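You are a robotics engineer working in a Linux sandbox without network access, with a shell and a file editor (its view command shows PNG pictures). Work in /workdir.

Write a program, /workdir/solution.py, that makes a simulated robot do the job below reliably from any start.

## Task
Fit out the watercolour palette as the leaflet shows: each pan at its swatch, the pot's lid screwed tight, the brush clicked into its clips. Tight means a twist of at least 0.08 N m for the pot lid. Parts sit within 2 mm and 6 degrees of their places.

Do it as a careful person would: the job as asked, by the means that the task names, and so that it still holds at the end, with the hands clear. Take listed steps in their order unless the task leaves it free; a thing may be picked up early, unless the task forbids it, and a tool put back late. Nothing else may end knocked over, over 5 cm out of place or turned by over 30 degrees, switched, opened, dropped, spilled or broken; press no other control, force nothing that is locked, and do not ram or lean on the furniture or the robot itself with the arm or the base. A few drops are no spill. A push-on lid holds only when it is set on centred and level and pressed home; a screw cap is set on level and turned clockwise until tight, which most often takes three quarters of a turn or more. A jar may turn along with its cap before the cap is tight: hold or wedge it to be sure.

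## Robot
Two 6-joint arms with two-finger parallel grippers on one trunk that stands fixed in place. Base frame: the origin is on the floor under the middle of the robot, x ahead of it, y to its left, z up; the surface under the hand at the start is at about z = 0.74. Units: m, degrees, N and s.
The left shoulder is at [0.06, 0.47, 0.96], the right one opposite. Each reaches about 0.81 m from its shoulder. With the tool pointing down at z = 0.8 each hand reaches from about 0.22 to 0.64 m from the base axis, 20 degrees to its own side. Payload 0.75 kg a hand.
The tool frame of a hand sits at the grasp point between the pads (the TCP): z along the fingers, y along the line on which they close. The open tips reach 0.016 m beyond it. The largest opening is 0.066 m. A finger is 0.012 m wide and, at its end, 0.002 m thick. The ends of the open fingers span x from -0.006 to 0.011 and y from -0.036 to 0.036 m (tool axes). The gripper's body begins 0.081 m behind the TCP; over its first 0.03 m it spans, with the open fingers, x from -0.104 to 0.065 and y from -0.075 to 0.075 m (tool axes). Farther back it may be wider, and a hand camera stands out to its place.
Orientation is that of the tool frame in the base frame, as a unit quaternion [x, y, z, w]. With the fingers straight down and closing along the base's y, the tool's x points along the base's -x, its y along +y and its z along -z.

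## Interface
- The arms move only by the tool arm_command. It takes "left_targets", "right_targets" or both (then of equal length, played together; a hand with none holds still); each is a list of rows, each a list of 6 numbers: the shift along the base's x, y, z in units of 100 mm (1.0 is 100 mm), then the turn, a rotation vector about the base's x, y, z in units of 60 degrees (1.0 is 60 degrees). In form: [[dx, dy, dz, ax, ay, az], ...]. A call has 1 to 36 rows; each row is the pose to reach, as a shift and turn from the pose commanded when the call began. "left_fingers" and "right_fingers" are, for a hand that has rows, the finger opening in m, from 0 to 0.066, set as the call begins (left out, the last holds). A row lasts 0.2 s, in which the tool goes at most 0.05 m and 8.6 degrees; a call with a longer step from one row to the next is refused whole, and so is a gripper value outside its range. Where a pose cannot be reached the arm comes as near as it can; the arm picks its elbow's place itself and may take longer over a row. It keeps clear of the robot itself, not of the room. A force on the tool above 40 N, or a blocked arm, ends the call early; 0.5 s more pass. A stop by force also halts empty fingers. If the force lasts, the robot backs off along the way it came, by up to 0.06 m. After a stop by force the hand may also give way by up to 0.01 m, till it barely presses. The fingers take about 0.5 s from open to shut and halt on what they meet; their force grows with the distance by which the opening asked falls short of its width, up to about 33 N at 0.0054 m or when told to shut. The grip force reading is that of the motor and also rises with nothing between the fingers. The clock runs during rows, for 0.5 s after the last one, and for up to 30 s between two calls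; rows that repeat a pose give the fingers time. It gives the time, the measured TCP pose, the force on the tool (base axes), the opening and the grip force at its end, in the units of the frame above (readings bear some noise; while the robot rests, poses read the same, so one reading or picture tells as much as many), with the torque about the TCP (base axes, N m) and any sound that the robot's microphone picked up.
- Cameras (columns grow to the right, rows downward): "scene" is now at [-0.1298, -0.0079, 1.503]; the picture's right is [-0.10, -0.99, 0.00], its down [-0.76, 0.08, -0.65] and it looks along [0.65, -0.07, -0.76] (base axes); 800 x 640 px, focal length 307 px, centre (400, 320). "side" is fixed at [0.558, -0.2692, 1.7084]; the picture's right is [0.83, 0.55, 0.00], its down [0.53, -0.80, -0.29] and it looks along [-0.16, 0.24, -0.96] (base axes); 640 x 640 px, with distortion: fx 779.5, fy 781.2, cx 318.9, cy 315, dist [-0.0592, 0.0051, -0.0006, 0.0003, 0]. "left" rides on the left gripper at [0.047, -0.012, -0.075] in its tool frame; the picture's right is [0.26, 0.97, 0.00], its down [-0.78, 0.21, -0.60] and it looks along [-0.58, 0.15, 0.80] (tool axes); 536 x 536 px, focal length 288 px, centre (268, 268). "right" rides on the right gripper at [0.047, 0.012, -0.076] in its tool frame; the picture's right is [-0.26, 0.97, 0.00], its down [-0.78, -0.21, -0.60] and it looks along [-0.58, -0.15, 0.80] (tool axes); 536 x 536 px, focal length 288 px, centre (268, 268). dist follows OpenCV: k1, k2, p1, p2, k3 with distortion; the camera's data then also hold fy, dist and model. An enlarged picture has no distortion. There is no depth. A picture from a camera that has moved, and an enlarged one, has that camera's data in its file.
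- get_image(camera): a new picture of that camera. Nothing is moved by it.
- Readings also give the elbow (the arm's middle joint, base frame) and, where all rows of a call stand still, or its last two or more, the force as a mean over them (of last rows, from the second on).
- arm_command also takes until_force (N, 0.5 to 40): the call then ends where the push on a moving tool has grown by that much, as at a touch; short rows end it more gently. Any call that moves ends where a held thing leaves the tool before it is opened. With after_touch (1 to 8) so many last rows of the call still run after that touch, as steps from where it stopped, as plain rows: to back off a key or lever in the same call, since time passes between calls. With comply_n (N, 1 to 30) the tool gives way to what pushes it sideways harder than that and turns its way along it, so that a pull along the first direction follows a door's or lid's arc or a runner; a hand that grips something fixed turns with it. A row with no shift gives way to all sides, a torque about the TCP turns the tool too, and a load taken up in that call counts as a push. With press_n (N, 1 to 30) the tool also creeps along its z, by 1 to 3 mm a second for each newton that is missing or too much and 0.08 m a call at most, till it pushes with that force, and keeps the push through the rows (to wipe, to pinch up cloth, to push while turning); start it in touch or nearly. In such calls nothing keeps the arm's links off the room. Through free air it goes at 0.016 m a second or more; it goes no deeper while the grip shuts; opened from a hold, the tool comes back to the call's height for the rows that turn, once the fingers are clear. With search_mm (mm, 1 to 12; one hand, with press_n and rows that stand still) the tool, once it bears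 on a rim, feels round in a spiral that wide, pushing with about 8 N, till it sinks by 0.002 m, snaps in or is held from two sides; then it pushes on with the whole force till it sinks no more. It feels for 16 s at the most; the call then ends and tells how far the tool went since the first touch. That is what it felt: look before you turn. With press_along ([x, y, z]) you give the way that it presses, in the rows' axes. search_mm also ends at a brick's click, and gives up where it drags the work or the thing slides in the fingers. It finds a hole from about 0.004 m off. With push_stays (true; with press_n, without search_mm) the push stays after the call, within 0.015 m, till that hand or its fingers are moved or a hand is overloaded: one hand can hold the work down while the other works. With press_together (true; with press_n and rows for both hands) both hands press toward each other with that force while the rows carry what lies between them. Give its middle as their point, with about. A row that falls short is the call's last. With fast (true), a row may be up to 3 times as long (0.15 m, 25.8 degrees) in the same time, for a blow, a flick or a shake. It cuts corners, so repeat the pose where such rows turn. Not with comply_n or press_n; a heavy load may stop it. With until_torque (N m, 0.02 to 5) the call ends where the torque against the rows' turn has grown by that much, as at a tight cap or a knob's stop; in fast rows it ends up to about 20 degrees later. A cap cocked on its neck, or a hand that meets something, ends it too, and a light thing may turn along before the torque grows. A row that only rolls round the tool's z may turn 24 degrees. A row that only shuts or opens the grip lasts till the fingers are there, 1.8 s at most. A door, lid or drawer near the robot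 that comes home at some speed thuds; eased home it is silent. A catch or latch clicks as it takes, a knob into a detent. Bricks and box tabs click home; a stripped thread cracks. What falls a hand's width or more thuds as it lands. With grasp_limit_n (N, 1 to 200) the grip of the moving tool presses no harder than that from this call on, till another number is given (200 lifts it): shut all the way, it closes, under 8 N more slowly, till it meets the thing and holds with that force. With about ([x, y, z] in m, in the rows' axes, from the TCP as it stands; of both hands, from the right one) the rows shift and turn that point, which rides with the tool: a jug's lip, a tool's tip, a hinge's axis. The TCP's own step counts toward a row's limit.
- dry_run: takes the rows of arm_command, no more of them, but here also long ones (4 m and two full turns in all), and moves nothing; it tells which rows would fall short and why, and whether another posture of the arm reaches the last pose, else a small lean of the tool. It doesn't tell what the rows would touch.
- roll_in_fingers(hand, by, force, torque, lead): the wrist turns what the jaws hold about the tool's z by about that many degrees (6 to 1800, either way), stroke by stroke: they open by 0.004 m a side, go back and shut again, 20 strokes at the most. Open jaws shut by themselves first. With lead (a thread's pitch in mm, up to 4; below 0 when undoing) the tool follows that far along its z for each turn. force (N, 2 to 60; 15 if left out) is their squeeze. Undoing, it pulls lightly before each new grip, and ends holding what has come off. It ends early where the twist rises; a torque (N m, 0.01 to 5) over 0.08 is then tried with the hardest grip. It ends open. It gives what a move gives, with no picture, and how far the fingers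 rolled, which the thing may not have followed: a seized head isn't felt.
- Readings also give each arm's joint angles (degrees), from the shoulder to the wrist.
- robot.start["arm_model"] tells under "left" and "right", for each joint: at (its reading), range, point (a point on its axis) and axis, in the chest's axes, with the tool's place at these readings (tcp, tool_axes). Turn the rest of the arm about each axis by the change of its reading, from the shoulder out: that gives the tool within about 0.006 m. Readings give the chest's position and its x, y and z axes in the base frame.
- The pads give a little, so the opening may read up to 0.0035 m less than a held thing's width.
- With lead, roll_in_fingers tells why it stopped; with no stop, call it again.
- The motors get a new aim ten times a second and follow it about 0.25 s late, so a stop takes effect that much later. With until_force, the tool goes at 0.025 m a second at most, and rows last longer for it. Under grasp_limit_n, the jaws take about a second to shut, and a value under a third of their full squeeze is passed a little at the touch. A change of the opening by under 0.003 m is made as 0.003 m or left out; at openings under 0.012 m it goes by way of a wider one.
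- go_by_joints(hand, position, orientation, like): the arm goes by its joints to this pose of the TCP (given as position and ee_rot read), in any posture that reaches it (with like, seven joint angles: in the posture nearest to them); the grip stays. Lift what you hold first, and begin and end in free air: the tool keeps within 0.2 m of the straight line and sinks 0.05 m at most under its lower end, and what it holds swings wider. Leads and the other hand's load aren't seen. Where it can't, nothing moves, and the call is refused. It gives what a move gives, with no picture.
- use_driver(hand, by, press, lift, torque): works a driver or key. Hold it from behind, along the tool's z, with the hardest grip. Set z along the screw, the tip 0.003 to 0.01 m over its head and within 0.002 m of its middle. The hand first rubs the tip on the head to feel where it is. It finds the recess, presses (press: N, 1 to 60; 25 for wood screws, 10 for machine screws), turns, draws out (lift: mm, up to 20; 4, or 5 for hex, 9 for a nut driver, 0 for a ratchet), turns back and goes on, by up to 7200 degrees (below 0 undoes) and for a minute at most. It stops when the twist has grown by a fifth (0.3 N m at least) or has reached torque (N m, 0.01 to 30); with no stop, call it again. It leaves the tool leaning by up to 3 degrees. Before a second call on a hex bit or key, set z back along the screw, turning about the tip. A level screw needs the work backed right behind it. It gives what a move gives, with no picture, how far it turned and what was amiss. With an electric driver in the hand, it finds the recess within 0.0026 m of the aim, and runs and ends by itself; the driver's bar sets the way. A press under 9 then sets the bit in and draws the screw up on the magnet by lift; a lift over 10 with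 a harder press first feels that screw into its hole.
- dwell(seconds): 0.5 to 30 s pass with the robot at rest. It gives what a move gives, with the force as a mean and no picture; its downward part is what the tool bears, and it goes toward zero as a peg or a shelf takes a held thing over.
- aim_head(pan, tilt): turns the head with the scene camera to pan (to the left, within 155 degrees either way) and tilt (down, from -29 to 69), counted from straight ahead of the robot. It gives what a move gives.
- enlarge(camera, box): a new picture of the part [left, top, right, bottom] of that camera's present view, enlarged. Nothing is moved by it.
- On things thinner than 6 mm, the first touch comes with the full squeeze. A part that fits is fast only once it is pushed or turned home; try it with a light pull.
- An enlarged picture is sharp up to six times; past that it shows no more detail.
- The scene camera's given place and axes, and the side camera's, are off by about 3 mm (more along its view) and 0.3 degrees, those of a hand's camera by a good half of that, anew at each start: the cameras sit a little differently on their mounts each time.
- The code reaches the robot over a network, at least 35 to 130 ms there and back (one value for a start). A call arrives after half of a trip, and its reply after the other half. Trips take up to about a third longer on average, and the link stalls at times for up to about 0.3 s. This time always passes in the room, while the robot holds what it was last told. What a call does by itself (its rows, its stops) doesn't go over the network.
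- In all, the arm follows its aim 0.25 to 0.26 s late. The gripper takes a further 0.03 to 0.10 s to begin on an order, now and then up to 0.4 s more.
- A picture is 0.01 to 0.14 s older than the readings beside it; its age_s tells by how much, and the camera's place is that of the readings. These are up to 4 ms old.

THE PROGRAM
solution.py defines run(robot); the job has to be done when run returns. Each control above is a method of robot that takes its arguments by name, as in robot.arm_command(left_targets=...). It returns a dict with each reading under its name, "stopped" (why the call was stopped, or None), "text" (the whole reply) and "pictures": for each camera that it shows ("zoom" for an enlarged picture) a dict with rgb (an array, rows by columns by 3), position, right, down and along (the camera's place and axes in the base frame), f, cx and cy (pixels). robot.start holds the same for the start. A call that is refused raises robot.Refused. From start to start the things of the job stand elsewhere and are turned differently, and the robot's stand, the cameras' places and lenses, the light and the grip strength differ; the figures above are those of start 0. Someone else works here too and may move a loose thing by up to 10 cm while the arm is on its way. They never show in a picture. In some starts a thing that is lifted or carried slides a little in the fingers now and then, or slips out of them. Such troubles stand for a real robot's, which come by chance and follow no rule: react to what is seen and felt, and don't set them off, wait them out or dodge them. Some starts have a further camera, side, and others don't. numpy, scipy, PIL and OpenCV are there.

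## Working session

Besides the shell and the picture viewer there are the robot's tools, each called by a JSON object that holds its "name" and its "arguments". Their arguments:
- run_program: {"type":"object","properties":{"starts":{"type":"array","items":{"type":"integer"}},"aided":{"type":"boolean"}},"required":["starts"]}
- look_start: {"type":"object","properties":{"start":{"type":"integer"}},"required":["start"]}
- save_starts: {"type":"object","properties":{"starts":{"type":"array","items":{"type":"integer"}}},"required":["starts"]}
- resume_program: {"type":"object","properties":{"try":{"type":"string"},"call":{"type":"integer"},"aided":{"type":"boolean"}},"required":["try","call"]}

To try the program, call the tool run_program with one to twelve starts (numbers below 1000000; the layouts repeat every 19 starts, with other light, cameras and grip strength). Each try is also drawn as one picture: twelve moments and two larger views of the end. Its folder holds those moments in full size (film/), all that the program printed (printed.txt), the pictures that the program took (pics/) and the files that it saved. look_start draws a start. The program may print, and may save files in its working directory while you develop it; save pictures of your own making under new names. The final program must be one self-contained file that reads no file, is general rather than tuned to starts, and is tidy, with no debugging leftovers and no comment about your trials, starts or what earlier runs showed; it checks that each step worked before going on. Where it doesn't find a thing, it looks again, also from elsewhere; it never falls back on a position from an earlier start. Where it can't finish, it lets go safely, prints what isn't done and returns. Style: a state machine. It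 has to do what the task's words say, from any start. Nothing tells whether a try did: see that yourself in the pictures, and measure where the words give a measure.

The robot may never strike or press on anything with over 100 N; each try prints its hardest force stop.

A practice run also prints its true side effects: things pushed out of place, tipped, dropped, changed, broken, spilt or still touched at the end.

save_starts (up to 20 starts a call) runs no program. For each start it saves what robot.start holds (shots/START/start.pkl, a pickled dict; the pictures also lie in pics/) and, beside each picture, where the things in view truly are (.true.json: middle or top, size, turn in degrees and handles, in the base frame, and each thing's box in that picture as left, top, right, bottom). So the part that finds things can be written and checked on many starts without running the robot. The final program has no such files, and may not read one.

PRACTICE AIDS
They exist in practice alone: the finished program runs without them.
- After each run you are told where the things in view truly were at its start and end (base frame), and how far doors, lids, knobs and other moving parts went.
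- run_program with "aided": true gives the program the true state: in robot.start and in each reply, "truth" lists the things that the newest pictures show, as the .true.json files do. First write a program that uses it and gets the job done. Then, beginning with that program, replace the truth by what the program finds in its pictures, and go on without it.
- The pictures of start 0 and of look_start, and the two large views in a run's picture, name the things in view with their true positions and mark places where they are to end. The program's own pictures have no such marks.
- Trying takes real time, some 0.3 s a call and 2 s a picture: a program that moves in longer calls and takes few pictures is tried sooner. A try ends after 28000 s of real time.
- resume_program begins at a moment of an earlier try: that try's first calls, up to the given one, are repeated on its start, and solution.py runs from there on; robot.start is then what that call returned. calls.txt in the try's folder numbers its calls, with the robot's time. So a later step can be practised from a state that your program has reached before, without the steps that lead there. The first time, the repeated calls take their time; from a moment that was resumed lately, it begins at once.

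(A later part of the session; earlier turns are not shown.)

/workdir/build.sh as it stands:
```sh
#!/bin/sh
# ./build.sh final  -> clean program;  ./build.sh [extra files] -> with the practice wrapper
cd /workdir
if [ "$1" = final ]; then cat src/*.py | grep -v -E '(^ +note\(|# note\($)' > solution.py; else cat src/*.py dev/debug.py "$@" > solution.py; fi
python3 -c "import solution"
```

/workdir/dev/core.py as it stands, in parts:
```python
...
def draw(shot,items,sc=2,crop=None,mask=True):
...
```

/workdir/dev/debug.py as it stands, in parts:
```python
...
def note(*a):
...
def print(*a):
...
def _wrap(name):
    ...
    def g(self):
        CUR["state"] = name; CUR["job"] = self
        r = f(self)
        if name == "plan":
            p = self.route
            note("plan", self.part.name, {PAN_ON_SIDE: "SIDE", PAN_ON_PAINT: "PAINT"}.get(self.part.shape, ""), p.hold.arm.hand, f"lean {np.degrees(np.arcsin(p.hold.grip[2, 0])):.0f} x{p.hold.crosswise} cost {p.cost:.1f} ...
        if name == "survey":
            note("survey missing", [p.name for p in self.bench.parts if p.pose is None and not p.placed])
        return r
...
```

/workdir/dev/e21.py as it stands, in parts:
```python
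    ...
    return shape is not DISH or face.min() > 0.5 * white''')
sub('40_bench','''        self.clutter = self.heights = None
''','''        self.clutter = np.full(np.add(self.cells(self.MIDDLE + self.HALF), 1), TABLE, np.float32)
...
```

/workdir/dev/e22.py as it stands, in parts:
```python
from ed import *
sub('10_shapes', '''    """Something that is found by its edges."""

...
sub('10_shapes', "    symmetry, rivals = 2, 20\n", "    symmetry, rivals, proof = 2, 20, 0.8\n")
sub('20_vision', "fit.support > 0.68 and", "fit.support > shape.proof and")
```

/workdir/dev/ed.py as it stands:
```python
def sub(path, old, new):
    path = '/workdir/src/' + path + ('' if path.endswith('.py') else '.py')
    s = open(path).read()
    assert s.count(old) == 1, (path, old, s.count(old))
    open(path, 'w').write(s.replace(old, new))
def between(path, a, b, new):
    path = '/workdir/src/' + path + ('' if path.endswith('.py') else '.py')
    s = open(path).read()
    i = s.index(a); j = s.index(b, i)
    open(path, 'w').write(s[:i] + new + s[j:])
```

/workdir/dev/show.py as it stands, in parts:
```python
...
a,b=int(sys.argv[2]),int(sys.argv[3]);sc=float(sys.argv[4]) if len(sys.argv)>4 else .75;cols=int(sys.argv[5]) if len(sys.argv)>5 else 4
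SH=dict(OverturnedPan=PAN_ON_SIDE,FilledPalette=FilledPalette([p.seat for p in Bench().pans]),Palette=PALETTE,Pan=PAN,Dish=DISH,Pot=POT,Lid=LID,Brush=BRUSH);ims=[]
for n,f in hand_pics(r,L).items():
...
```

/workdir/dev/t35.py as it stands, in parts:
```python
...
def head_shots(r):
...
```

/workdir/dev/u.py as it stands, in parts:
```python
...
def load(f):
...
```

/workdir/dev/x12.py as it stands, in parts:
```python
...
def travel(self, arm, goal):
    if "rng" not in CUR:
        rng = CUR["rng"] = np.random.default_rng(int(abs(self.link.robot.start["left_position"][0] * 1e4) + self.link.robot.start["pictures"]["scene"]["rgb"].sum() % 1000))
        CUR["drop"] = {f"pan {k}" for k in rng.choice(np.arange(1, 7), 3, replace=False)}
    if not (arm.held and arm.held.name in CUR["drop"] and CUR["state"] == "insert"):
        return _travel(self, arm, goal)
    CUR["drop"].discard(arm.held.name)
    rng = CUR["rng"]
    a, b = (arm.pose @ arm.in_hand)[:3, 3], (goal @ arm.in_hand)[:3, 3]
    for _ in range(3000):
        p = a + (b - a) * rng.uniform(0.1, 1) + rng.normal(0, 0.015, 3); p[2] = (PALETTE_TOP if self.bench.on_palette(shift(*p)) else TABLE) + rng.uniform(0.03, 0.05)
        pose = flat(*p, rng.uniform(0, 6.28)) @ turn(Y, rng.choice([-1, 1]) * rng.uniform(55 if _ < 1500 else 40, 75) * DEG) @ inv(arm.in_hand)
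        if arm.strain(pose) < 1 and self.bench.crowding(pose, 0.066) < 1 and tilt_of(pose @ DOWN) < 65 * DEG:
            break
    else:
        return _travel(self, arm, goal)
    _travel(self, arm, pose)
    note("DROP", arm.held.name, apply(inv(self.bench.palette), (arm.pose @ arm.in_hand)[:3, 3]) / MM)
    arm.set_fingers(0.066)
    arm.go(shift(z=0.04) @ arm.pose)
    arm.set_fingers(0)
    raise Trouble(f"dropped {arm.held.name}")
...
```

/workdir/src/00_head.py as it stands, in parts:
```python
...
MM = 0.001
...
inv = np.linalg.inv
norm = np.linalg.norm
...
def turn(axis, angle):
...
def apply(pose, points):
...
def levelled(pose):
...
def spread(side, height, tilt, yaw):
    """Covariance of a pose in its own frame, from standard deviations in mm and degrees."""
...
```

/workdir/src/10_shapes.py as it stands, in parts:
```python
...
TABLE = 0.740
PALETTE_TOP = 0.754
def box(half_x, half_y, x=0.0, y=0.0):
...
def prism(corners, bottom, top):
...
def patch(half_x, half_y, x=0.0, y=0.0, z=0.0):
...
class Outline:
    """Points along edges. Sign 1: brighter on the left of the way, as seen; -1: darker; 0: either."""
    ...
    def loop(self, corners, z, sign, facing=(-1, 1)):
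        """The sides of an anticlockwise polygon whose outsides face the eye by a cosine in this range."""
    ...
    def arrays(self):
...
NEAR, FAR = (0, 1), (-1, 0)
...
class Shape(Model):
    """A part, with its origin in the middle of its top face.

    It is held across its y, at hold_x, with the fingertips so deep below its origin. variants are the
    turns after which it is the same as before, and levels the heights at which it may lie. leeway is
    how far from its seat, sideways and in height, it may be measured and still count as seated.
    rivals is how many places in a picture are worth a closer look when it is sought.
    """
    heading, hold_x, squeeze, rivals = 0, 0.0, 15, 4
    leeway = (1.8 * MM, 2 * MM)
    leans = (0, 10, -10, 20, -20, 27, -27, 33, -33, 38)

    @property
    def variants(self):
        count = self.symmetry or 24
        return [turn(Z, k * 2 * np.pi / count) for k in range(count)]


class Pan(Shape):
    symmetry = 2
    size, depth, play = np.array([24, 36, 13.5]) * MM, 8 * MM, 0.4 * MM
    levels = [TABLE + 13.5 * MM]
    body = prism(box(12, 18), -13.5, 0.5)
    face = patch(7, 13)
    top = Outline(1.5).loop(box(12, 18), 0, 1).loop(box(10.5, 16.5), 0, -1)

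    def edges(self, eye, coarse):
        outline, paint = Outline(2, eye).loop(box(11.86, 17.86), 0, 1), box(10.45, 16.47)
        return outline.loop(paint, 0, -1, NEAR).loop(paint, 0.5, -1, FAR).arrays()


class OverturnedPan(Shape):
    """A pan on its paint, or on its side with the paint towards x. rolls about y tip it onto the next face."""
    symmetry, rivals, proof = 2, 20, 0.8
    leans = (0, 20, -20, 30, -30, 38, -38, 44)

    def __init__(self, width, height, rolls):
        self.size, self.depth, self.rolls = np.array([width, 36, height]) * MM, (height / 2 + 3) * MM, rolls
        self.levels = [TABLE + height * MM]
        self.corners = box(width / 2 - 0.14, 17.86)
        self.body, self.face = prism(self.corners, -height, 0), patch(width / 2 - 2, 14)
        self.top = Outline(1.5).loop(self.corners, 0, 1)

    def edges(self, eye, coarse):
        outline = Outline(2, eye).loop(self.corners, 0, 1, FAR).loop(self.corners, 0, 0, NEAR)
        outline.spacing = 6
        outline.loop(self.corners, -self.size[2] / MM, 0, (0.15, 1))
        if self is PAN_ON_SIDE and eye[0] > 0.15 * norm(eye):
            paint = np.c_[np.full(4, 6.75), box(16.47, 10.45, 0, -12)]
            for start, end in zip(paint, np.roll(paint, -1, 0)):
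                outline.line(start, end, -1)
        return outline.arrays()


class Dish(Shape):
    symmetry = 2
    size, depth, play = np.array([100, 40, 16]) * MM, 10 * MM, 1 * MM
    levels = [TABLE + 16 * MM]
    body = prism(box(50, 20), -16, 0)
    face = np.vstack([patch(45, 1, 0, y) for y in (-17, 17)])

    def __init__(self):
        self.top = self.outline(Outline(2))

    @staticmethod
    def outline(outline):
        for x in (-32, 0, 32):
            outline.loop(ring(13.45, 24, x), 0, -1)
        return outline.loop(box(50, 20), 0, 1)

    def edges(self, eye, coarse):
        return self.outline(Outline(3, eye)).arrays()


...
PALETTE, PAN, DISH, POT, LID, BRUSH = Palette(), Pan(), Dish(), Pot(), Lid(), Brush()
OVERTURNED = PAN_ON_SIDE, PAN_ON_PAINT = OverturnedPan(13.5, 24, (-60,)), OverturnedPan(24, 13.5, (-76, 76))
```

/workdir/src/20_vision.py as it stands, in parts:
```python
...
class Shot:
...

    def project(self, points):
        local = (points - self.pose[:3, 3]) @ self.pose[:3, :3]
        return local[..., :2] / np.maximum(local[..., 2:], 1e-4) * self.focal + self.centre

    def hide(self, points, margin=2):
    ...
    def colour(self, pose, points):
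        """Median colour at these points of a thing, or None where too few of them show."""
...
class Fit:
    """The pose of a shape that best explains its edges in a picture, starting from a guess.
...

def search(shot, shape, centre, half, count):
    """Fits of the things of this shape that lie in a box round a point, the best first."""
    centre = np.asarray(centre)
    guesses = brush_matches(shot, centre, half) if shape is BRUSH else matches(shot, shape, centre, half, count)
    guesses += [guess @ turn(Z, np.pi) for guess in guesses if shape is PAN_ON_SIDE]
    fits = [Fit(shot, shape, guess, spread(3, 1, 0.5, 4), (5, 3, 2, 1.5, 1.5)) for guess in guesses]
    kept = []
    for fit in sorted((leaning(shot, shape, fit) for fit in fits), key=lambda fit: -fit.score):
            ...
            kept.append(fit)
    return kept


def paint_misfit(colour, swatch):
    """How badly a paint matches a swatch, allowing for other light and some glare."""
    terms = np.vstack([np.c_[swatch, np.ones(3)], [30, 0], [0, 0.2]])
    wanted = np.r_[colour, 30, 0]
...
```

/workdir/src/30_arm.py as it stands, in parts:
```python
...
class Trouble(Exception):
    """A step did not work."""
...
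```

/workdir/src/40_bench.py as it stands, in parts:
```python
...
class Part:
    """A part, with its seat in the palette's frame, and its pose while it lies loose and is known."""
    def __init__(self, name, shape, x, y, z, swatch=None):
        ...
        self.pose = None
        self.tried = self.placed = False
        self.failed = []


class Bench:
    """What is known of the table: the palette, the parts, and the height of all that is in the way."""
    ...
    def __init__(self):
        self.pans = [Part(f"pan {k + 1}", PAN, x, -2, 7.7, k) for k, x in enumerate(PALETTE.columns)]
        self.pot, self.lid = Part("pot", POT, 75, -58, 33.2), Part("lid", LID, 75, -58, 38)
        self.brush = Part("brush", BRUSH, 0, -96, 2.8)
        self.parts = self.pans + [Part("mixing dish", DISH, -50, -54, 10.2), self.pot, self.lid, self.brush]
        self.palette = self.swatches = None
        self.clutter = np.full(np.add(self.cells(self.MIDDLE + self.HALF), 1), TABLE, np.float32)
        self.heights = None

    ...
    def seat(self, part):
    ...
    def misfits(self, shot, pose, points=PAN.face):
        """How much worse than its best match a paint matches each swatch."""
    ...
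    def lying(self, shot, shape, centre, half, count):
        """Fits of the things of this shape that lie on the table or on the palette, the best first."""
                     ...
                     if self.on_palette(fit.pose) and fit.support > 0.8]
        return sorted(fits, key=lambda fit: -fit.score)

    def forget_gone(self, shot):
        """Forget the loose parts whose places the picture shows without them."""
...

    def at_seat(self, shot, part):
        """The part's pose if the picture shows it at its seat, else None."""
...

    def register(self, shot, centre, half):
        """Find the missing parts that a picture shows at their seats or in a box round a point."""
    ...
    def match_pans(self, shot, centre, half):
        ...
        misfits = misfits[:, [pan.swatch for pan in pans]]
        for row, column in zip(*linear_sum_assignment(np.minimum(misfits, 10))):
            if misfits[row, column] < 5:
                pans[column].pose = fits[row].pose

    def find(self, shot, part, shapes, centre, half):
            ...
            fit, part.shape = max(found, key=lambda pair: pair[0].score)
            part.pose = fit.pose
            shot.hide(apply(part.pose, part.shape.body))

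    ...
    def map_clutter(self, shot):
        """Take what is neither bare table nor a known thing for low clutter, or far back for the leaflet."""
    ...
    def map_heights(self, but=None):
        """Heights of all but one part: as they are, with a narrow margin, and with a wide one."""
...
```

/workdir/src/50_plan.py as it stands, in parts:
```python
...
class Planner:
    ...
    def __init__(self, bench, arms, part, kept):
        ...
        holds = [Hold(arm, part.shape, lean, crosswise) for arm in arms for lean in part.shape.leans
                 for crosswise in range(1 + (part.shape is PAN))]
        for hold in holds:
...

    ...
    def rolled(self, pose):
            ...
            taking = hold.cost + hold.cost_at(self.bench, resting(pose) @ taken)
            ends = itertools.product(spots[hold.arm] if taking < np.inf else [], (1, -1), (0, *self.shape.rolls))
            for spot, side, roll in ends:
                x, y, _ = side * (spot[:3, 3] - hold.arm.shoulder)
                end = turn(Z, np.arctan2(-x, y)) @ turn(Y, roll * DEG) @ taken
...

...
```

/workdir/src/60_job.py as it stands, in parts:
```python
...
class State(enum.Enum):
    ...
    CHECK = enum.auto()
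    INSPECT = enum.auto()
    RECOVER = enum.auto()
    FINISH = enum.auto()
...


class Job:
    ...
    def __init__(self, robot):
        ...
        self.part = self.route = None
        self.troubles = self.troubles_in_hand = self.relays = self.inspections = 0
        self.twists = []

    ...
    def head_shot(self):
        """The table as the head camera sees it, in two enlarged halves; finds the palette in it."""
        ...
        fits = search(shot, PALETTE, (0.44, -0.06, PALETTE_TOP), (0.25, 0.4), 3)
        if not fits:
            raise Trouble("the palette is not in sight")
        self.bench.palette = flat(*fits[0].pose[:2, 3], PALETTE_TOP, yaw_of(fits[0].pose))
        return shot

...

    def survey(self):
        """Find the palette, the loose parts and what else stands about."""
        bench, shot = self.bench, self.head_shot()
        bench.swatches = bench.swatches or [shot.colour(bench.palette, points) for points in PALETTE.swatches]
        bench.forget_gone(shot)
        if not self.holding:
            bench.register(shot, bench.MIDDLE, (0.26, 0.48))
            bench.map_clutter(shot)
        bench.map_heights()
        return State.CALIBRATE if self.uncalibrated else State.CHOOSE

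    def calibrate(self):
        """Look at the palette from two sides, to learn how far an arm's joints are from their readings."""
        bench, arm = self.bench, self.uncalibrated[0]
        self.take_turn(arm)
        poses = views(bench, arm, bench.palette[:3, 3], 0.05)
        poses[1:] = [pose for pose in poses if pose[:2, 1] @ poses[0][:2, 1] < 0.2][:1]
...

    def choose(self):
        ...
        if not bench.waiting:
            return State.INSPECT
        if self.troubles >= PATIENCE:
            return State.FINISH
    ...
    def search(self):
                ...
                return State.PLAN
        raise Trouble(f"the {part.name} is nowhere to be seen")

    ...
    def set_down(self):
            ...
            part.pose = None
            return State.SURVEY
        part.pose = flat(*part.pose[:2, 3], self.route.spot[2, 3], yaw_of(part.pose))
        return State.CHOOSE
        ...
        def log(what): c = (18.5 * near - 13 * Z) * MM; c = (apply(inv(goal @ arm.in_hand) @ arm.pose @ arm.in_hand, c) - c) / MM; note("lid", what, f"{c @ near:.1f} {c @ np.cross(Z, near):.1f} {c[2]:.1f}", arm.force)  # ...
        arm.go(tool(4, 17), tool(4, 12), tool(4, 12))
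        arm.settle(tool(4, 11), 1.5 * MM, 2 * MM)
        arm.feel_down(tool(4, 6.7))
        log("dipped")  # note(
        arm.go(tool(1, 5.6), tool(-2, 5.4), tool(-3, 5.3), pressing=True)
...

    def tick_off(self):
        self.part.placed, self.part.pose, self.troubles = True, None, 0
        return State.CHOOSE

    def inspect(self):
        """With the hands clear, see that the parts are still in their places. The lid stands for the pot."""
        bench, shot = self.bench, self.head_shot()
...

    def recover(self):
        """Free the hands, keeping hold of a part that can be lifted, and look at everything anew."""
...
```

View /workdir/v/a.png

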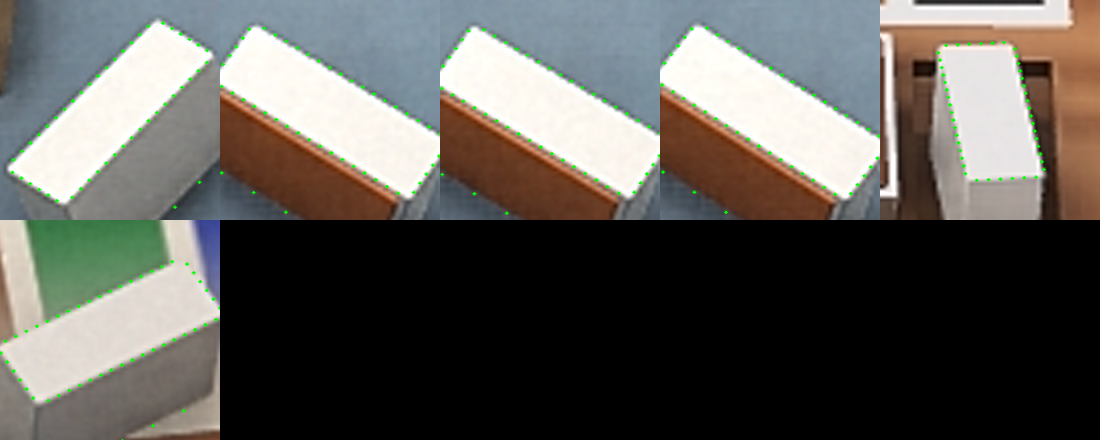

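```bash
cd /workdir/dev; cat > e23.py <<'E'
from ed import *
between('10_shapes', 'class OverturnedPan', 'class Dish', '''class OverturnedPan(Shape):
    """A pan on its paint, or with the paint towards x. Its rolls about y tip it onto the next face."""
    symmetry, rivals, proof, crosswise = 2, 20, 0.8, (False, True)
    leans = (0, 20, -20, 30, -30, 38, -38, 44)

    def __init__(self, width, length, height, rolls):
        self.size, self.depth, self.rolls = np.array([width, length, height]) * MM, (height / 2 + 3) * MM, rolls
        self.levels = [TABLE + height * MM]
        self.corners = box(width / 2 - 0.14, length / 2 - 0.14)
        self.body, self.face = prism(self.corners, -height, 0), patch(width / 2 - 2, length / 2 - 4)
        self.flank = patch(height / 4, length / 3, -height / 2, 0, width / 2)[:, ::-1]
        self.top = Outline(1.5).loop(self.corners, 0, 1)

    def edges(self, eye, coarse):
        outline = Outline(2, eye).loop(self.corners, 0, 1, FAR).loop(self.corners, 0, 0, NEAR)
        outline.spacing = 6
        return outline.loop(self.corners, -self.size[2] / MM, 0, (0.15, 1)).arrays()


''')
sub('10_shapes', "OVERTURNED = PAN_ON_SIDE, PAN_ON_PAINT = OverturnedPan(13.5, 24, (-60,)), OverturnedPan(24, 13.5, (-76, 76))",
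    "OVERTURNED = (OverturnedPan(24, 36, 13.5, (-76, 76)), OverturnedPan(13.5, 36, 24, (-60,)),\n              OverturnedPan(13.5, 24, 36, (-60,)))")
sub('10_shapes', "    heading, hold_x, squeeze, rivals = 0, 0.0, 15, 4\n", "    heading, hold_x, crosswise, squeeze, rivals = 0, 0.0, (False,), 15, 4\n")
sub('10_shapes', "class Pan(Shape):\n    symmetry = 2\n", "class Pan(Shape):\n    symmetry, crosswise = 2, (False, True)\n")
sub('20_vision', "    guesses += [guess @ turn(Z, np.pi) for guess in guesses if shape is PAN_ON_SIDE]\n", "")
sub('20_vision', '''def search(shot''', '''def paint_towards_x(shot, shape, pose):
    """The pose of an overturned pan, turned by whether the flank in view is painted or bare."""
    if apply(inv(pose), shot.pose[:3, 3])[0] < 0:
        pose = pose @ turn(Z, np.pi)
    flank, face = shot.colour(pose, shape.flank), shot.colour(pose, shape.face)
    bare = flank is None or flank.min() > max(0.3 * face.min(), 0.78 * flank.max())
    return pose @ turn(Z, np.pi * bare)


def search(shot''')
sub('20_vision', "[30, 0], [0, 0.2]])", "[30, 0.08], [0, 0.07]])")
sub('20_vision', '''    def project(self''', '''    def copy(self):
        other = copy.copy(self)
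        other.hidden = self.hidden.copy()
        return other

    def project(self''')
sub('40_bench', '''            part.pose = fit.pose
            shot.hide''', '''            part.pose = paint_towards_x(shot, part.shape, fit.pose) if part.shape in OVERTURNED else fit.pose
            shot.hide''')
sub('40_bench', '''        self.tried = self.placed = False
''', '''        self.tried = self.placed = False
        self.doubted = 0
''')
sub('40_bench', '''        self.palette = self.swatches = None
''', '''        self.palette = self.swatches = None
        self.colour_leeway = 5
''')
sub('40_bench', '''zip(*linear_sum_assignment(np.minimum(misfits, 10))):
            if misfits[row, column] < 5:''', '''zip(*linear_sum_assignment(np.minimum(misfits, 2 * self.colour_leeway))):
            if misfits[row, column] < self.colour_leeway:''')
sub('40_bench', '''    def at_seat(self''', '''    def review(self, shot):
        """Take back the placed parts that the picture does not show in their places. The lid stands for the pot."""
        for part in reversed(self.parts):
            if part.placed and part not in (self.pot, self.brush) and part.doubted < 2:
                part.placed = self.at_seat(shot, part) is not None
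                part.doubted += not part.placed
            if part.placed and part in (self.lid, self.pot):
                shot.hide(apply(self.seat(part), part.shape.body), 4)

    def at_seat(self''')
sub('50_plan', "for crosswise in range(1 + (part.shape is PAN))]", "for crosswise in part.shape.crosswise]")
sub('50_plan', '''            ends = itertools.product(spots[hold.arm] if taking < np.inf else [], (1, -1), (0, *self.shape.rolls))
            for spot, side, roll in ends:
''', '''            rolls = [] if taking == np.inf else [0] if hold.crosswise else [0, *self.shape.rolls]
            for spot, side, roll in itertools.product(spots[hold.arm], (1, -1), rolls):
''')
sub('60_job', "    INSPECT = enum.auto()\n", "")
sub('60_job', "self.relays = self.inspections = 0", "self.relays = 0")
between('60_job', '    def survey(self)', '    def calibrate', '''    def survey(self):
        """With the hands clear, check the placed parts, and find the loose ones and what else stands about."""
        bench, shot = self.bench, self.head_shot()
        bench.swatches = bench.swatches or [shot.colour(bench.palette, points) for points in PALETTE.swatches]
        bench.review(shot.copy())
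        note("inspect", *[f"{Fit(shot, part.shape, bench.seat(part), spread(2, 1, 0.5, 2), (5, 3, 2, 1.5)).support:.2f}" for part in bench.parts if part.placed], [part.name for part in bench.parts if part.doubted])
        if not bench.waiting:
            return State.FINISH
        bench.forget_gone(shot)
        if not self.holding:
            bench.register(shot, bench.MIDDLE, (0.26, 0.48))
            bench.map_clutter(shot)
        bench.map_heights()
        return State.CALIBRATE if self.uncalibrated else State.CHOOSE

''')
sub('60_job', "            return State.INSPECT\n", "            return State.SURVEY\n")
between('60_job', '    def tick_off', '    def recover', '''    def tick_off(self):
        """The head camera, which sees colours best, checks the row of pans once it is full."""
        self.part.placed, self.part.pose, self.troubles = True, None, 0
        return State.SURVEY if self.part is self.bench.pans[-1] else State.CHOOSE

''')
sub('60_job', '''        raise Trouble(f"the {part.name} is nowhere''', '''        bench.colour_leeway += 4 * (part in bench.pans)
        raise Trouble(f"the {part.name} is nowhere''')
E
python3 e23.py; sed -i 's/{PAN_ON_SIDE: "SIDE", PAN_ON_PAINT: "PAINT"}/dict(zip(OVERTURNED, ("PAINT", "SIDE", "END")))/' debug.py; sed -i 's/OverturnedPan=PAN_ON_SIDE/OverturnedPan=OVERTURNED[1]/' show.py; sed -i '/Job.inspect/d' only.py; cat only.py
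```

```text
def only(*names):
    _init = Job.__init__
    def init(self, robot):
        _init(self, robot)
        if not any("pan" in n for n in names): self.uncalibrated = self.arms[1:]
    Job.__init__ = init
    _choose = Job.choose
    def choose(self):
        every = self.bench.parts; self.bench.parts = [p for p in every if p.name in names]
        try: return _choose(self)
        finally: self.bench.parts = every
    Job.choose = choose
```

```bash
cd /workdir/dev; cat > e24.py <<'E'
from ed import *
between('40_bench', '    def review(self', '    def at_seat', '''    def review(self, shot):
        """Take back the placed parts that the picture does not show in their places. The lid stands for the pot."""
        past_pot = shot.without(np.vstack([apply(self.seat(part), part.shape.body) for part in (self.pot, self.lid)]))
        for part in (*self.pans, self.dish, self.lid):
            if part.placed and part.doubted < 2:
                part.placed = self.at_seat(shot if part is self.lid else past_pot, part) is not None
                part.doubted += not part.placed

''')
sub('40_bench', '''        self.pot, self.lid = Part("pot", POT, 75, -58, 33.2), Part("lid", LID, 75, -58, 38)
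        self.brush = Part("brush", BRUSH, 0, -96, 2.8)
        self.parts = self.pans + [Part("mixing dish", DISH, -50, -54, 10.2), self.pot, self.lid, self.brush]
''', '''        self.dish, self.brush = Part("mixing dish", DISH, -50, -54, 10.2), Part("brush", BRUSH, 0, -96, 2.8)
        self.pot, self.lid = Part("pot", POT, 75, -58, 33.2), Part("lid", LID, 75, -58, 38)
        self.parts = [*self.pans, self.dish, self.pot, self.lid, self.brush]
''')
sub('20_vision', '''    def copy(self):
        other = copy.copy(self)
        other.hidden = self.hidden.copy()
        return other
''', '''    def without(self, points):
        other = copy.copy(self)
        other.hidden = self.hidden.copy()
        other.hide(points)
        return other
''')
sub('60_job', "bench.review(shot.copy())", "bench.review(shot)")
E
python3 e24.py; sed -i 's/        try: return _choose(self)/        try: r = _choose(self); return State.FINISH if r is State.SURVEY else r/' only.py; cd ..; ./build.sh; cd dev
cat > t64.py <<'E'
from t35 import *
import re
def go(r,ks):
    n,one=head_shots(r);sh=one(0)
    b=Bench();b.palette=levelled(search(sh,PALETTE,(0.44,-0.06,PALETTE_TOP),(.25,.4),3)[0].pose);b.map_clutter(one(0))
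    for k in ks:
        sh=one(k);b.palette=levelled(search(sh,PALETTE,(0.44,-0.06,PALETTE_TOP),(.25,.4),3)[0].pose);t=time.time()
        found=sorted([(f,i) for i,shape in enumerate(OVERTURNED) for f in b.lying(sh,shape,b.MIDDLE,(.26,.48),20)],key=lambda p:-p[0].score);o=[]
        for f,i in found[:3]:
            p=paint_towards_x(sh,OVERTURNED[i],f.pose);eye=apply(inv(p),sh.pose[:3,3])
            o.append(f"{'PAINT SIDE END'.split()[i]} {f.support:.2f} {(p[:3,3]*1e3).round()} eye {eye[0]/norm(eye):.2f}")
        print(r[-7:],k,round(time.time()-t),*o,sep=' | ')
go('/workdir/runs/035_start41',[1,2,3,8,9,10,11])
for s in (40,20,34,41,46,23,35,26):
    r=f'/workdir/runs/033_start{s}';L=pickle.load(open(r+'/log.pkl','rb'))
    en=[e['n'] for e in L['calls'] if e['name']=='enlarge'][1::2]
    go(r,[next(i for i,x in enumerate(en) if x>int(m.group(1))) for l in L['notes'] if (m:=re.match(r'\[(\d+)\] DROP (pan.*?) \[',l))])
E
python3 t64.py
```

```text
start41 | 1 | 7 | PAINT 0.95 [442. 108. 753.] eye -0.27
start41 | 2 | 8 | SIDE 0.94 [371. 227. 764.] eye -0.53
start41 | 3 | 6
start41 | 8 | 7 | PAINT 0.97 [411.  45. 753.] eye -0.59
start41 | 9 | 8 | SIDE 1.00 [ 285. -145.  764.] eye 0.50
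start41 | 10 | 6 | PAINT 0.92 [ 279. -136.  753.] eye -0.49
start41 | 11 | 6 | SIDE 1.00 [ 286. -142.  764.] eye 0.50
start40 | 1 | 7
start40 | 3 | 7
start20 | 1 | 6 | END 0.81 [438.  55. 790.] eye 0.61
start20 | 3 | 5 | SIDE 0.94 [ 410. -134.  776.] eye -0.15
start34 | 1 | 6
start34 | 3 | 6 | PAINT 0.98 [390. -41. 766.] eye 0.24
start41 | 1 | 6 | PAINT 1.00 [267. -27. 753.] eye -0.33
start46 | 2 | 6 | SIDE 0.96 [ 351. -111.  778.] eye -0.45
start23 | 1 | 5
start23 | 2 | 5 | PAINT 0.93 [338. -78. 753.] eye -0.54
start35 | 1 | 6
start35 | 2 | 7
start26 | 1 | 6
start26 | 2 | 6
```

```bash
cd /workdir/dev; cat > t65.py <<'E'
from t35 import *
r='/workdir/runs/033_start20';n,one=head_shots(r);sh=one(1)
b=Bench();b.palette=levelled(search(sh,PALETTE,(0.44,-0.06,PALETTE_TOP),(.25,.4),3)[0].pose);b.map_clutter(one(0))
f=b.lying(sh,OVERTURNED[2],b.MIDDLE,(.26,.48),20)[0]
cv2.imwrite('/workdir/v/a.png',draw(sh,[(OVERTURNED[2],f.pose)],2,300))
E
python3 t65.py
```

```text
(no output)
```

View /workdir/v/a.png

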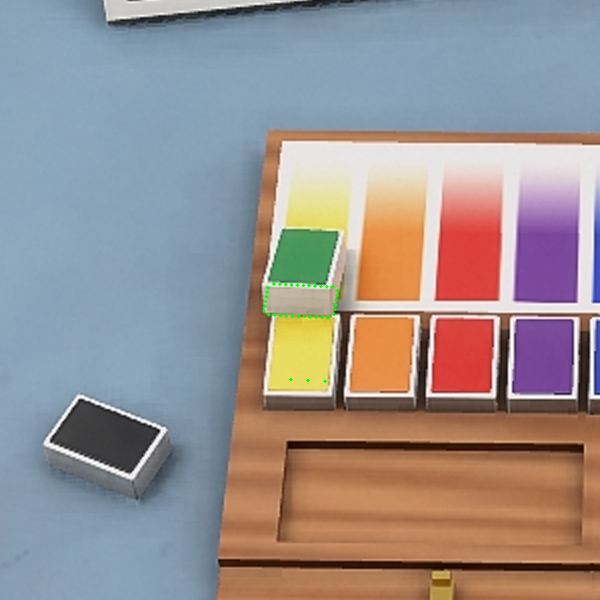

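```bash
cd /workdir/dev; cat > e25.py <<'E'
from ed import *
sub('10_shapes', "2, 20, 0.8, (False, True)", "2, 20, 0.87, (False, True)")
sub('40_bench', '''        self.colour_leeway = 5
''', '''        self.colour_leeway, self.misses = 5, []
''')
sub('40_bench', '''        return sorted(fits, key=lambda fit: -fit.score)
''', '''        return sorted((fit for fit in fits if not self.is_mirage(shape, fit.pose)), key=lambda fit: -fit.score)

    def is_mirage(self, shape, pose):
        """Whether a look from close by has more than once missed such a thing at this pose."""
        return sum(kind is shape and norm((pose - missed)[:2, 3]) < 8 * MM for kind, missed in self.misses) > 1
''')
sub('60_job', '''        if not fits:
            part.pose = None
''', '''        if not fits:
            bench.misses.append((shape, part.pose))
            part.pose = None
''')
sub('60_job', '''        bench.colour_leeway += 4 * (part in bench.pans)
''', '''        bench.colour_leeway += 4 * (part in bench.pans)
        bench.misses.clear()
''')
E
python3 e25.py; cd ..; sed -i 's/rng.uniform(55 if _ < 1500 else 40, 75)/rng.uniform(75 if _ < 1500 else 60, 100)/; s/rng.uniform(0.03, 0.05)/rng.uniform(0.025, 0.045)/; s/< 65 \* DEG/< 75 * DEG/; s/np.arange(1, 7), 3,/np.arange(1, 6), 3,/; s/range(1, 7)/range(1, 6)/' dev/x12.py; ./build.sh dev/only.py dev/x12.py
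```

```text
(no output)
```

{"name": "run_program", "arguments": {"starts": [20,41,46,35,26], "aided": true}}

```text
start 20: the program ran to its end; ended at 409 s after 238 calls; force stops 0; side effects: none; picture: runs/036_start20/film.png
truly, at the start (base frame, m): watercolour palette middle [0.433, -0.043, 0.748], turned -95.0 degrees; paint pan middle [0.412, 0.193, 0.747], turned -73.0 degrees; paint pan middle [0.218, 0.003, 0.747], turned -108.0 degrees; paint pan middle [0.563, 0.162, 0.747], turned -163.0 degrees; paint pan middle [0.32, 0.21, 0.747], turned -88.0 degrees; paint pan middle [0.484, 0.201, 0.747], turned -176.0 degrees; paint pan middle [0.502, 0.138, 0.747], turned 81.0 degrees; paint pan middle [0.222, 0.286, 0.747], turned -81.0 degrees; paint pan middle [0.414, 0.126, 0.747], turned 151.0 degrees; mixing dish middle [0.521, -0.304, 0.748], turned 51.0 degrees; water pot middle [0.375, -0.219, 0.759], turned -59.0 degrees; pot lid middle [0.405, -0.308, 0.746], turned 126.0 degrees; travel brush middle [0.299, -0.293, 0.752], turned -80.0 degrees; brush rest middle [0.298, -0.289, 0.746], turned -80.0 degrees; mould rib middle [0.282, 0.355, 0.747], turned -90.0 degrees; mould rib middle [0.282, 0.4, 0.747], turned -90.0 degrees
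truly, at the end (base frame, m): watercolour palette middle [0.431, -0.039, 0.748], turned -94.0 degrees; paint pan middle [0.437, 0.058, 0.755], turned 86.0 degrees; paint pan middle [0.435, 0.03, 0.755], turned -94.0 degrees; paint pan middle [0.432, 0.002, 0.755], turned 86.0 degrees; paint pan middle [0.43, -0.025, 0.755], turned 85.0 degrees; paint pan middle [0.428, -0.053, 0.755], turned -94.0 degrees; paint pan middle [0.502, 0.138, 0.747], turned 81.0 degrees; paint pan middle [0.222, 0.286, 0.747], turned -81.0 degrees; paint pan middle [0.403, 0.196, 0.747], turned 151.0 degrees; mixing dish middle [0.521, -0.304, 0.748], turned 51.0 degrees; water pot middle [0.375, -0.219, 0.759], turned -59.0 degrees; pot lid middle [0.405, -0.308, 0.746], turned 126.0 degrees; travel brush middle [0.299, -0.293, 0.752], turned -80.0 degrees; mould rib middle [0.282, 0.4, 0.747], turned -90.0 degrees; mould rib middle [0.282, 0.445, 0.747], turned -90.0 degrees; mould rib middle [0.282, 0.355, 0.747], turned -90.0 degrees
[28] insert: dropped pan 1
[98] insert: dropped pan 2
[191] insert: dropped pan 5
[238] Not done: pan 6, pan 7, pan 8, mixing dish, pot, lid, brush

start 41: the program ran to its end; ended at 432 s after 169 calls; force stops 0; side effects: none; picture: runs/036_start41/film.png
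truly, at the start (base frame, m): watercolour palette middle [0.447, -0.09, 0.748], turned -90.0 degrees; paint pan middle [0.456, 0.126, 0.747], turned 3.0 degrees; paint pan middle [0.384, 0.109, 0.747], turned 33.0 degrees; paint pan middle [0.539, 0.137, 0.747], turned -89.0 degrees; paint pan middle [0.259, 0.038, 0.747], turned 96.0 degrees; paint pan middle [0.301, 0.199, 0.747], turned 98.0 degrees; paint pan middle [0.531, 0.063, 0.747], turned 93.0 degrees; paint pan middle [0.233, 0.148, 0.747], turned -156.0 degrees; paint pan middle [0.469, 0.069, 0.747], turned -13.0 degrees; mixing dish middle [0.51, -0.376, 0.748], turned -36.0 degrees; water pot middle [0.413, -0.305, 0.759], turned -158.0 degrees; pot lid middle [0.331, -0.279, 0.746], turned -45.0 degrees; travel brush middle [0.244, -0.284, 0.752], turned -92.0 degrees; brush rest middle [0.245, -0.28, 0.746], turned -92.0 degrees; palette leaflet middle [0.71, -0.136, 0.873], turned -92.0 degrees; mould rib middle [0.282, 0.305, 0.747], turned -90.0 degrees
truly, at the end (base frame, m): watercolour palette middle [0.447, -0.09, 0.748], turned -90.0 degrees; paint pan middle [0.439, 0.067, 0.758], turned -44.0 degrees; paint pan middle [0.384, 0.109, 0.747], turned 33.0 degrees; paint pan middle [0.539, 0.137, 0.747], turned -89.0 degrees; paint pan middle [0.259, 0.038, 0.747], turned 96.0 degrees; paint pan middle [0.301, 0.199, 0.747], turned 98.0 degrees; paint pan middle [0.531, 0.063, 0.747], turned 93.0 degrees; paint pan middle [0.233, 0.148, 0.747], turned -156.0 degrees; paint pan middle [0.469, 0.069, 0.747], turned -13.0 degrees; mixing dish middle [0.51, -0.376, 0.748], turned -36.0 degrees; water pot middle [0.413, -0.305, 0.759], turned -158.0 degrees; pot lid middle [0.331, -0.279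, 0.746], turned -45.0 degrees; travel brush middle [0.244, -0.284, 0.752], turned -92.0 degrees; mould rib middle [0.282, 0.44, 0.747], turned -90.0 degrees; mould rib middle [0.282, 0.395, 0.747], turned -90.0 degrees; mould rib middle [0.282, 0.35, 0.747], turned -90.0 degrees
[29] insert: dropped pan 1
[75] pick: the pan 1 is not where it was
[94] pick: the left hand was stopped: out of reach
[104] pick: the left hand was stopped: out of reach
[114] pick: the left hand was stopped: out of reach
[124] pick: the left hand was stopped: out of reach
[134] pick: the left hand was stopped: out of reach
[144] pick: the left hand was stopped: out of reach
[154] pick: the left hand was stopped: out of reach
[163] pick: the left hand was stopped: out of reach
[169] Not done: pan 1, pan 2, pan 3, pan 4, pan 5, pan 6, pan 7, pan 8, mixing dish, pot, lid, brush

start 46: the program ran to its end; ended at 489 s after 276 calls; force stops 0; side effects: none; picture: runs/036_start46/film.png
truly, at the start (base frame, m): watercolour palette middle [0.452, -0.154, 0.748], turned 93.0 degrees; paint pan middle [0.484, 0.162, 0.747], turned 127.0 degrees; paint pan middle [0.259, -0.064, 0.747], turned -71.0 degrees; paint pan middle [0.499, 0.027, 0.747], turned 16.0 degrees; paint pan middle [0.269, 0.015, 0.747], turned -85.0 degrees; paint pan middle [0.289, 0.136, 0.747], turned -127.0 degrees; paint pan middle [0.553, 0.027, 0.747], turned -180.0 degrees; paint pan middle [0.218, 0.066, 0.747], turned -94.0 degrees; paint pan middle [0.445, 0.086, 0.747], turned 82.0 degrees; mixing dish middle [0.459, -0.4, 0.748], turned 52.0 degrees; water pot middle [0.341, -0.348, 0.759], turned -122.0 degrees; pot lid middle [0.314, -0.437, 0.746], turned 21.0 degrees; travel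 brush middle [0.246, -0.298, 0.752], turned -119.0 degrees; brush rest middle [0.249, -0.295, 0.746], turned -119.0 degrees; mould rib middle [0.282, 0.255, 0.747], turned -90.0 degrees; mould rib middle [0.282, 0.3, 0.747], turned -90.0 degrees
truly, at the end (base frame, m): watercolour palette middle [0.45, -0.156, 0.748], turned 93.0 degrees; paint pan middle [0.457, -0.254, 0.755], turned -87.0 degrees; paint pan middle [0.456, -0.226, 0.755], turned 92.0 degrees; paint pan middle [0.454, -0.198, 0.755], turned 93.0 degrees; paint pan middle [0.453, -0.17, 0.755], turned 93.0 degrees; paint pan middle [0.452, -0.142, 0.755], turned -87.0 degrees; paint pan middle [0.553, 0.027, 0.747], turned -180.0 degrees; paint pan middle [0.218, 0.066, 0.747], turned -94.0 degrees; paint pan middle [0.445, 0.086, 0.747], turned 82.0 degrees; mixing dish middle [0.458, -0.401, 0.748], turned 53.0 degrees; water pot middle [0.341, -0.348, 0.759], turned -122.0 degrees; pot lid middle [0.314, -0.437, 0.746], turned 21.0 degrees; travel brush middle [0.246, -0.298, 0.752], turned -119.0 degrees; mould rib middle [0.282, 0.39, 0.747], turned -90.0 degrees; mould rib middle [0.282, 0.345, 0.747], turned -90.0 degrees; mould rib middle [0.282, 0.3, 0.747], turned -90.0 degrees
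[53] insert: dropped pan 1
[136] insert: dropped pan 2
[168] insert: the right hand was stopped: stopped in row 8 (right hand): the held thing left the tool; the commanded pose is now the measured one
[276] Not done: pan 6, pan 7, pan 8, mixing dish, pot, lid, brush

start 35: the program ran to its end; ended at 771 s after 411 calls; force stops 0; side effects: none; picture: runs/036_start35/film.png
truly, at the start (base frame, m): watercolour palette middle [0.46, -0.062, 0.748], turned -179.0 degrees; paint pan middle [0.422, 0.125, 0.747], turned -113.0 degrees; paint pan middle [0.337, 0.122, 0.747], turned -2.0 degrees; paint pan middle [0.592, 0.207, 0.747], turned 65.0 degrees; paint pan middle [0.258, -0.01, 0.747], turned -135.0 degrees; paint pan middle [0.34, 0.229, 0.747], turned -132.0 degrees; paint pan middle [0.579, 0.094, 0.747], turned -55.0 degrees; paint pan middle [0.284, 0.237, 0.747], turned -95.0 degrees; paint pan middle [0.486, 0.111, 0.747], turned 175.0 degrees; mixing dish middle [0.508, -0.3, 0.748], turned 117.0 degrees; water pot middle [0.355, -0.213, 0.759], turned -4.0 degrees; pot lid middle [0.419, -0.273, 0.746], turned -62.0 degrees; travel brush middle [0.236, -0.287, 0.752], turned -112.0 degrees; brush rest middle [0.238, -0.284, 0.746], turned -112.0 degrees; mould rib middle [0.282, 0.355, 0.747], turned -90.0 degrees; mould rib middle [0.282, 0.4, 0.747], turned -90.0 degrees
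truly, at the end (base frame, m): watercolour palette middle [0.451, -0.07, 0.748], turned -180.0 degrees; paint pan middle [0.549, -0.067, 0.755], turned -180.0 degrees; paint pan middle [0.521, -0.067, 0.755], turned 0.0 degrees; paint pan middle [0.493, -0.067, 0.755], turned -180.0 degrees; paint pan middle [0.465, -0.067, 0.755], turned 0.0 degrees; paint pan middle [0.437, -0.067, 0.755], turned -180.0 degrees; paint pan middle [0.579, 0.094, 0.747], turned -55.0 degrees; paint pan middle [0.284, 0.237, 0.747], turned -95.0 degrees; paint pan middle [0.486, 0.111, 0.747], turned 175.0 degrees; mixing dish middle [0.508, -0.3, 0.748], turned 117.0 degrees; water pot middle [0.355, -0.213, 0.759], turned -4.0 degrees; pot lid middle [0.419, -0.273, 0.746], turned -62.0 degrees; travel brush middle [0.236, -0.287, 0.752], turned -112.0 degrees; mould rib middle [0.282, 0.445, 0.747], turned -90.0 degrees; mould rib middle [0.282, 0.4, 0.747], turned -90.0 degrees; mould rib middle [0.282, 0.49, 0.747], turned -90.0 degrees
[72] insert: dropped pan 2
[105] pick: the pan 2 is not where it was
[210] insert: dropped pan 3
[308] check: the pan 3 does not sit in its place
[386] insert: dropped pan 5
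[411] Not done: pan 6, pan 7, pan 8, mixing dish, pot, lid, brush

start 26: the program ran to its end; ended at 527 s after 288 calls; force stops 0; side effects: none; picture: runs/036_start26/film.png
truly, at the start (base frame, m): watercolour palette middle [0.44, -0.011, 0.748], turned -95.0 degrees; paint pan middle [0.473, 0.226, 0.747], turned -168.0 degrees; paint pan middle [0.282, 0.162, 0.747], turned -78.0 degrees; paint pan middle [0.403, 0.319, 0.747], turned 100.0 degrees; paint pan middle [0.24, 0.001, 0.747], turned 142.0 degrees; paint pan middle [0.348, 0.194, 0.747], turned -114.0 degrees; paint pan middle [0.498, 0.164, 0.747], turned 178.0 degrees; paint pan middle [0.321, 0.282, 0.747], turned -176.0 degrees; paint pan middle [0.417, 0.165, 0.747], turned 63.0 degrees; mixing dish middle [0.515, -0.26, 0.748], turned 42.0 degrees; water pot middle [0.223, -0.101, 0.759], turned 33.0 degrees; pot lid middle [0.388, -0.22, 0.746], turned 150.0 degrees; travel brush middle [0.263, -0.24, 0.752], turned -79.0 degrees; brush rest middle [0.262, -0.236, 0.746], turned -79.0 degrees; mould rib middle [0.282, 0.405, 0.747], turned -90.0 degrees; mould rib middle [0.282, 0.45, 0.747], turned -90.0 degrees
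truly, at the end (base frame, m): watercolour palette middle [0.437, -0.008, 0.748], turned -94.0 degrees; paint pan middle [0.442, 0.09, 0.755], turned -94.0 degrees; paint pan middle [0.44, 0.061, 0.755], turned 86.0 degrees; paint pan middle [0.438, 0.033, 0.755], turned 86.0 degrees; paint pan middle [0.436, 0.006, 0.755], turned 86.0 degrees; paint pan middle [0.434, -0.022, 0.755], turned -94.0 degrees; paint pan middle [0.49, 0.146, 0.747], turned 168.0 degrees; paint pan middle [0.321, 0.282, 0.747], turned -176.0 degrees; paint pan middle [0.414, 0.165, 0.747], turned 64.0 degrees; mixing dish middle [0.515, -0.26, 0.748], turned 42.0 degrees; water pot middle [0.223, -0.101, 0.759], turned 33.0 degrees; pot lid middle [0.388, -0.22, 0.746], turned 150.0 degrees; travel brush middle [0.263, -0.24, 0.752], turned -79.0 degrees; mould rib middle [0.282, 0.405, 0.747], turned -90.0 degrees; mould rib middle [0.282, 0.45, 0.747], turned -90.0 degrees; mould rib middle [0.282, 0.495, 0.747], turned -90.0 degrees
[31] insert: dropped pan 1
[114] insert: dropped pan 2
[140] check: the pan 2 does not sit in its place
[218] insert: dropped pan 5
[288] Not done: pan 6, pan 7, pan 8, mixing dish, pot, lid, brush
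```

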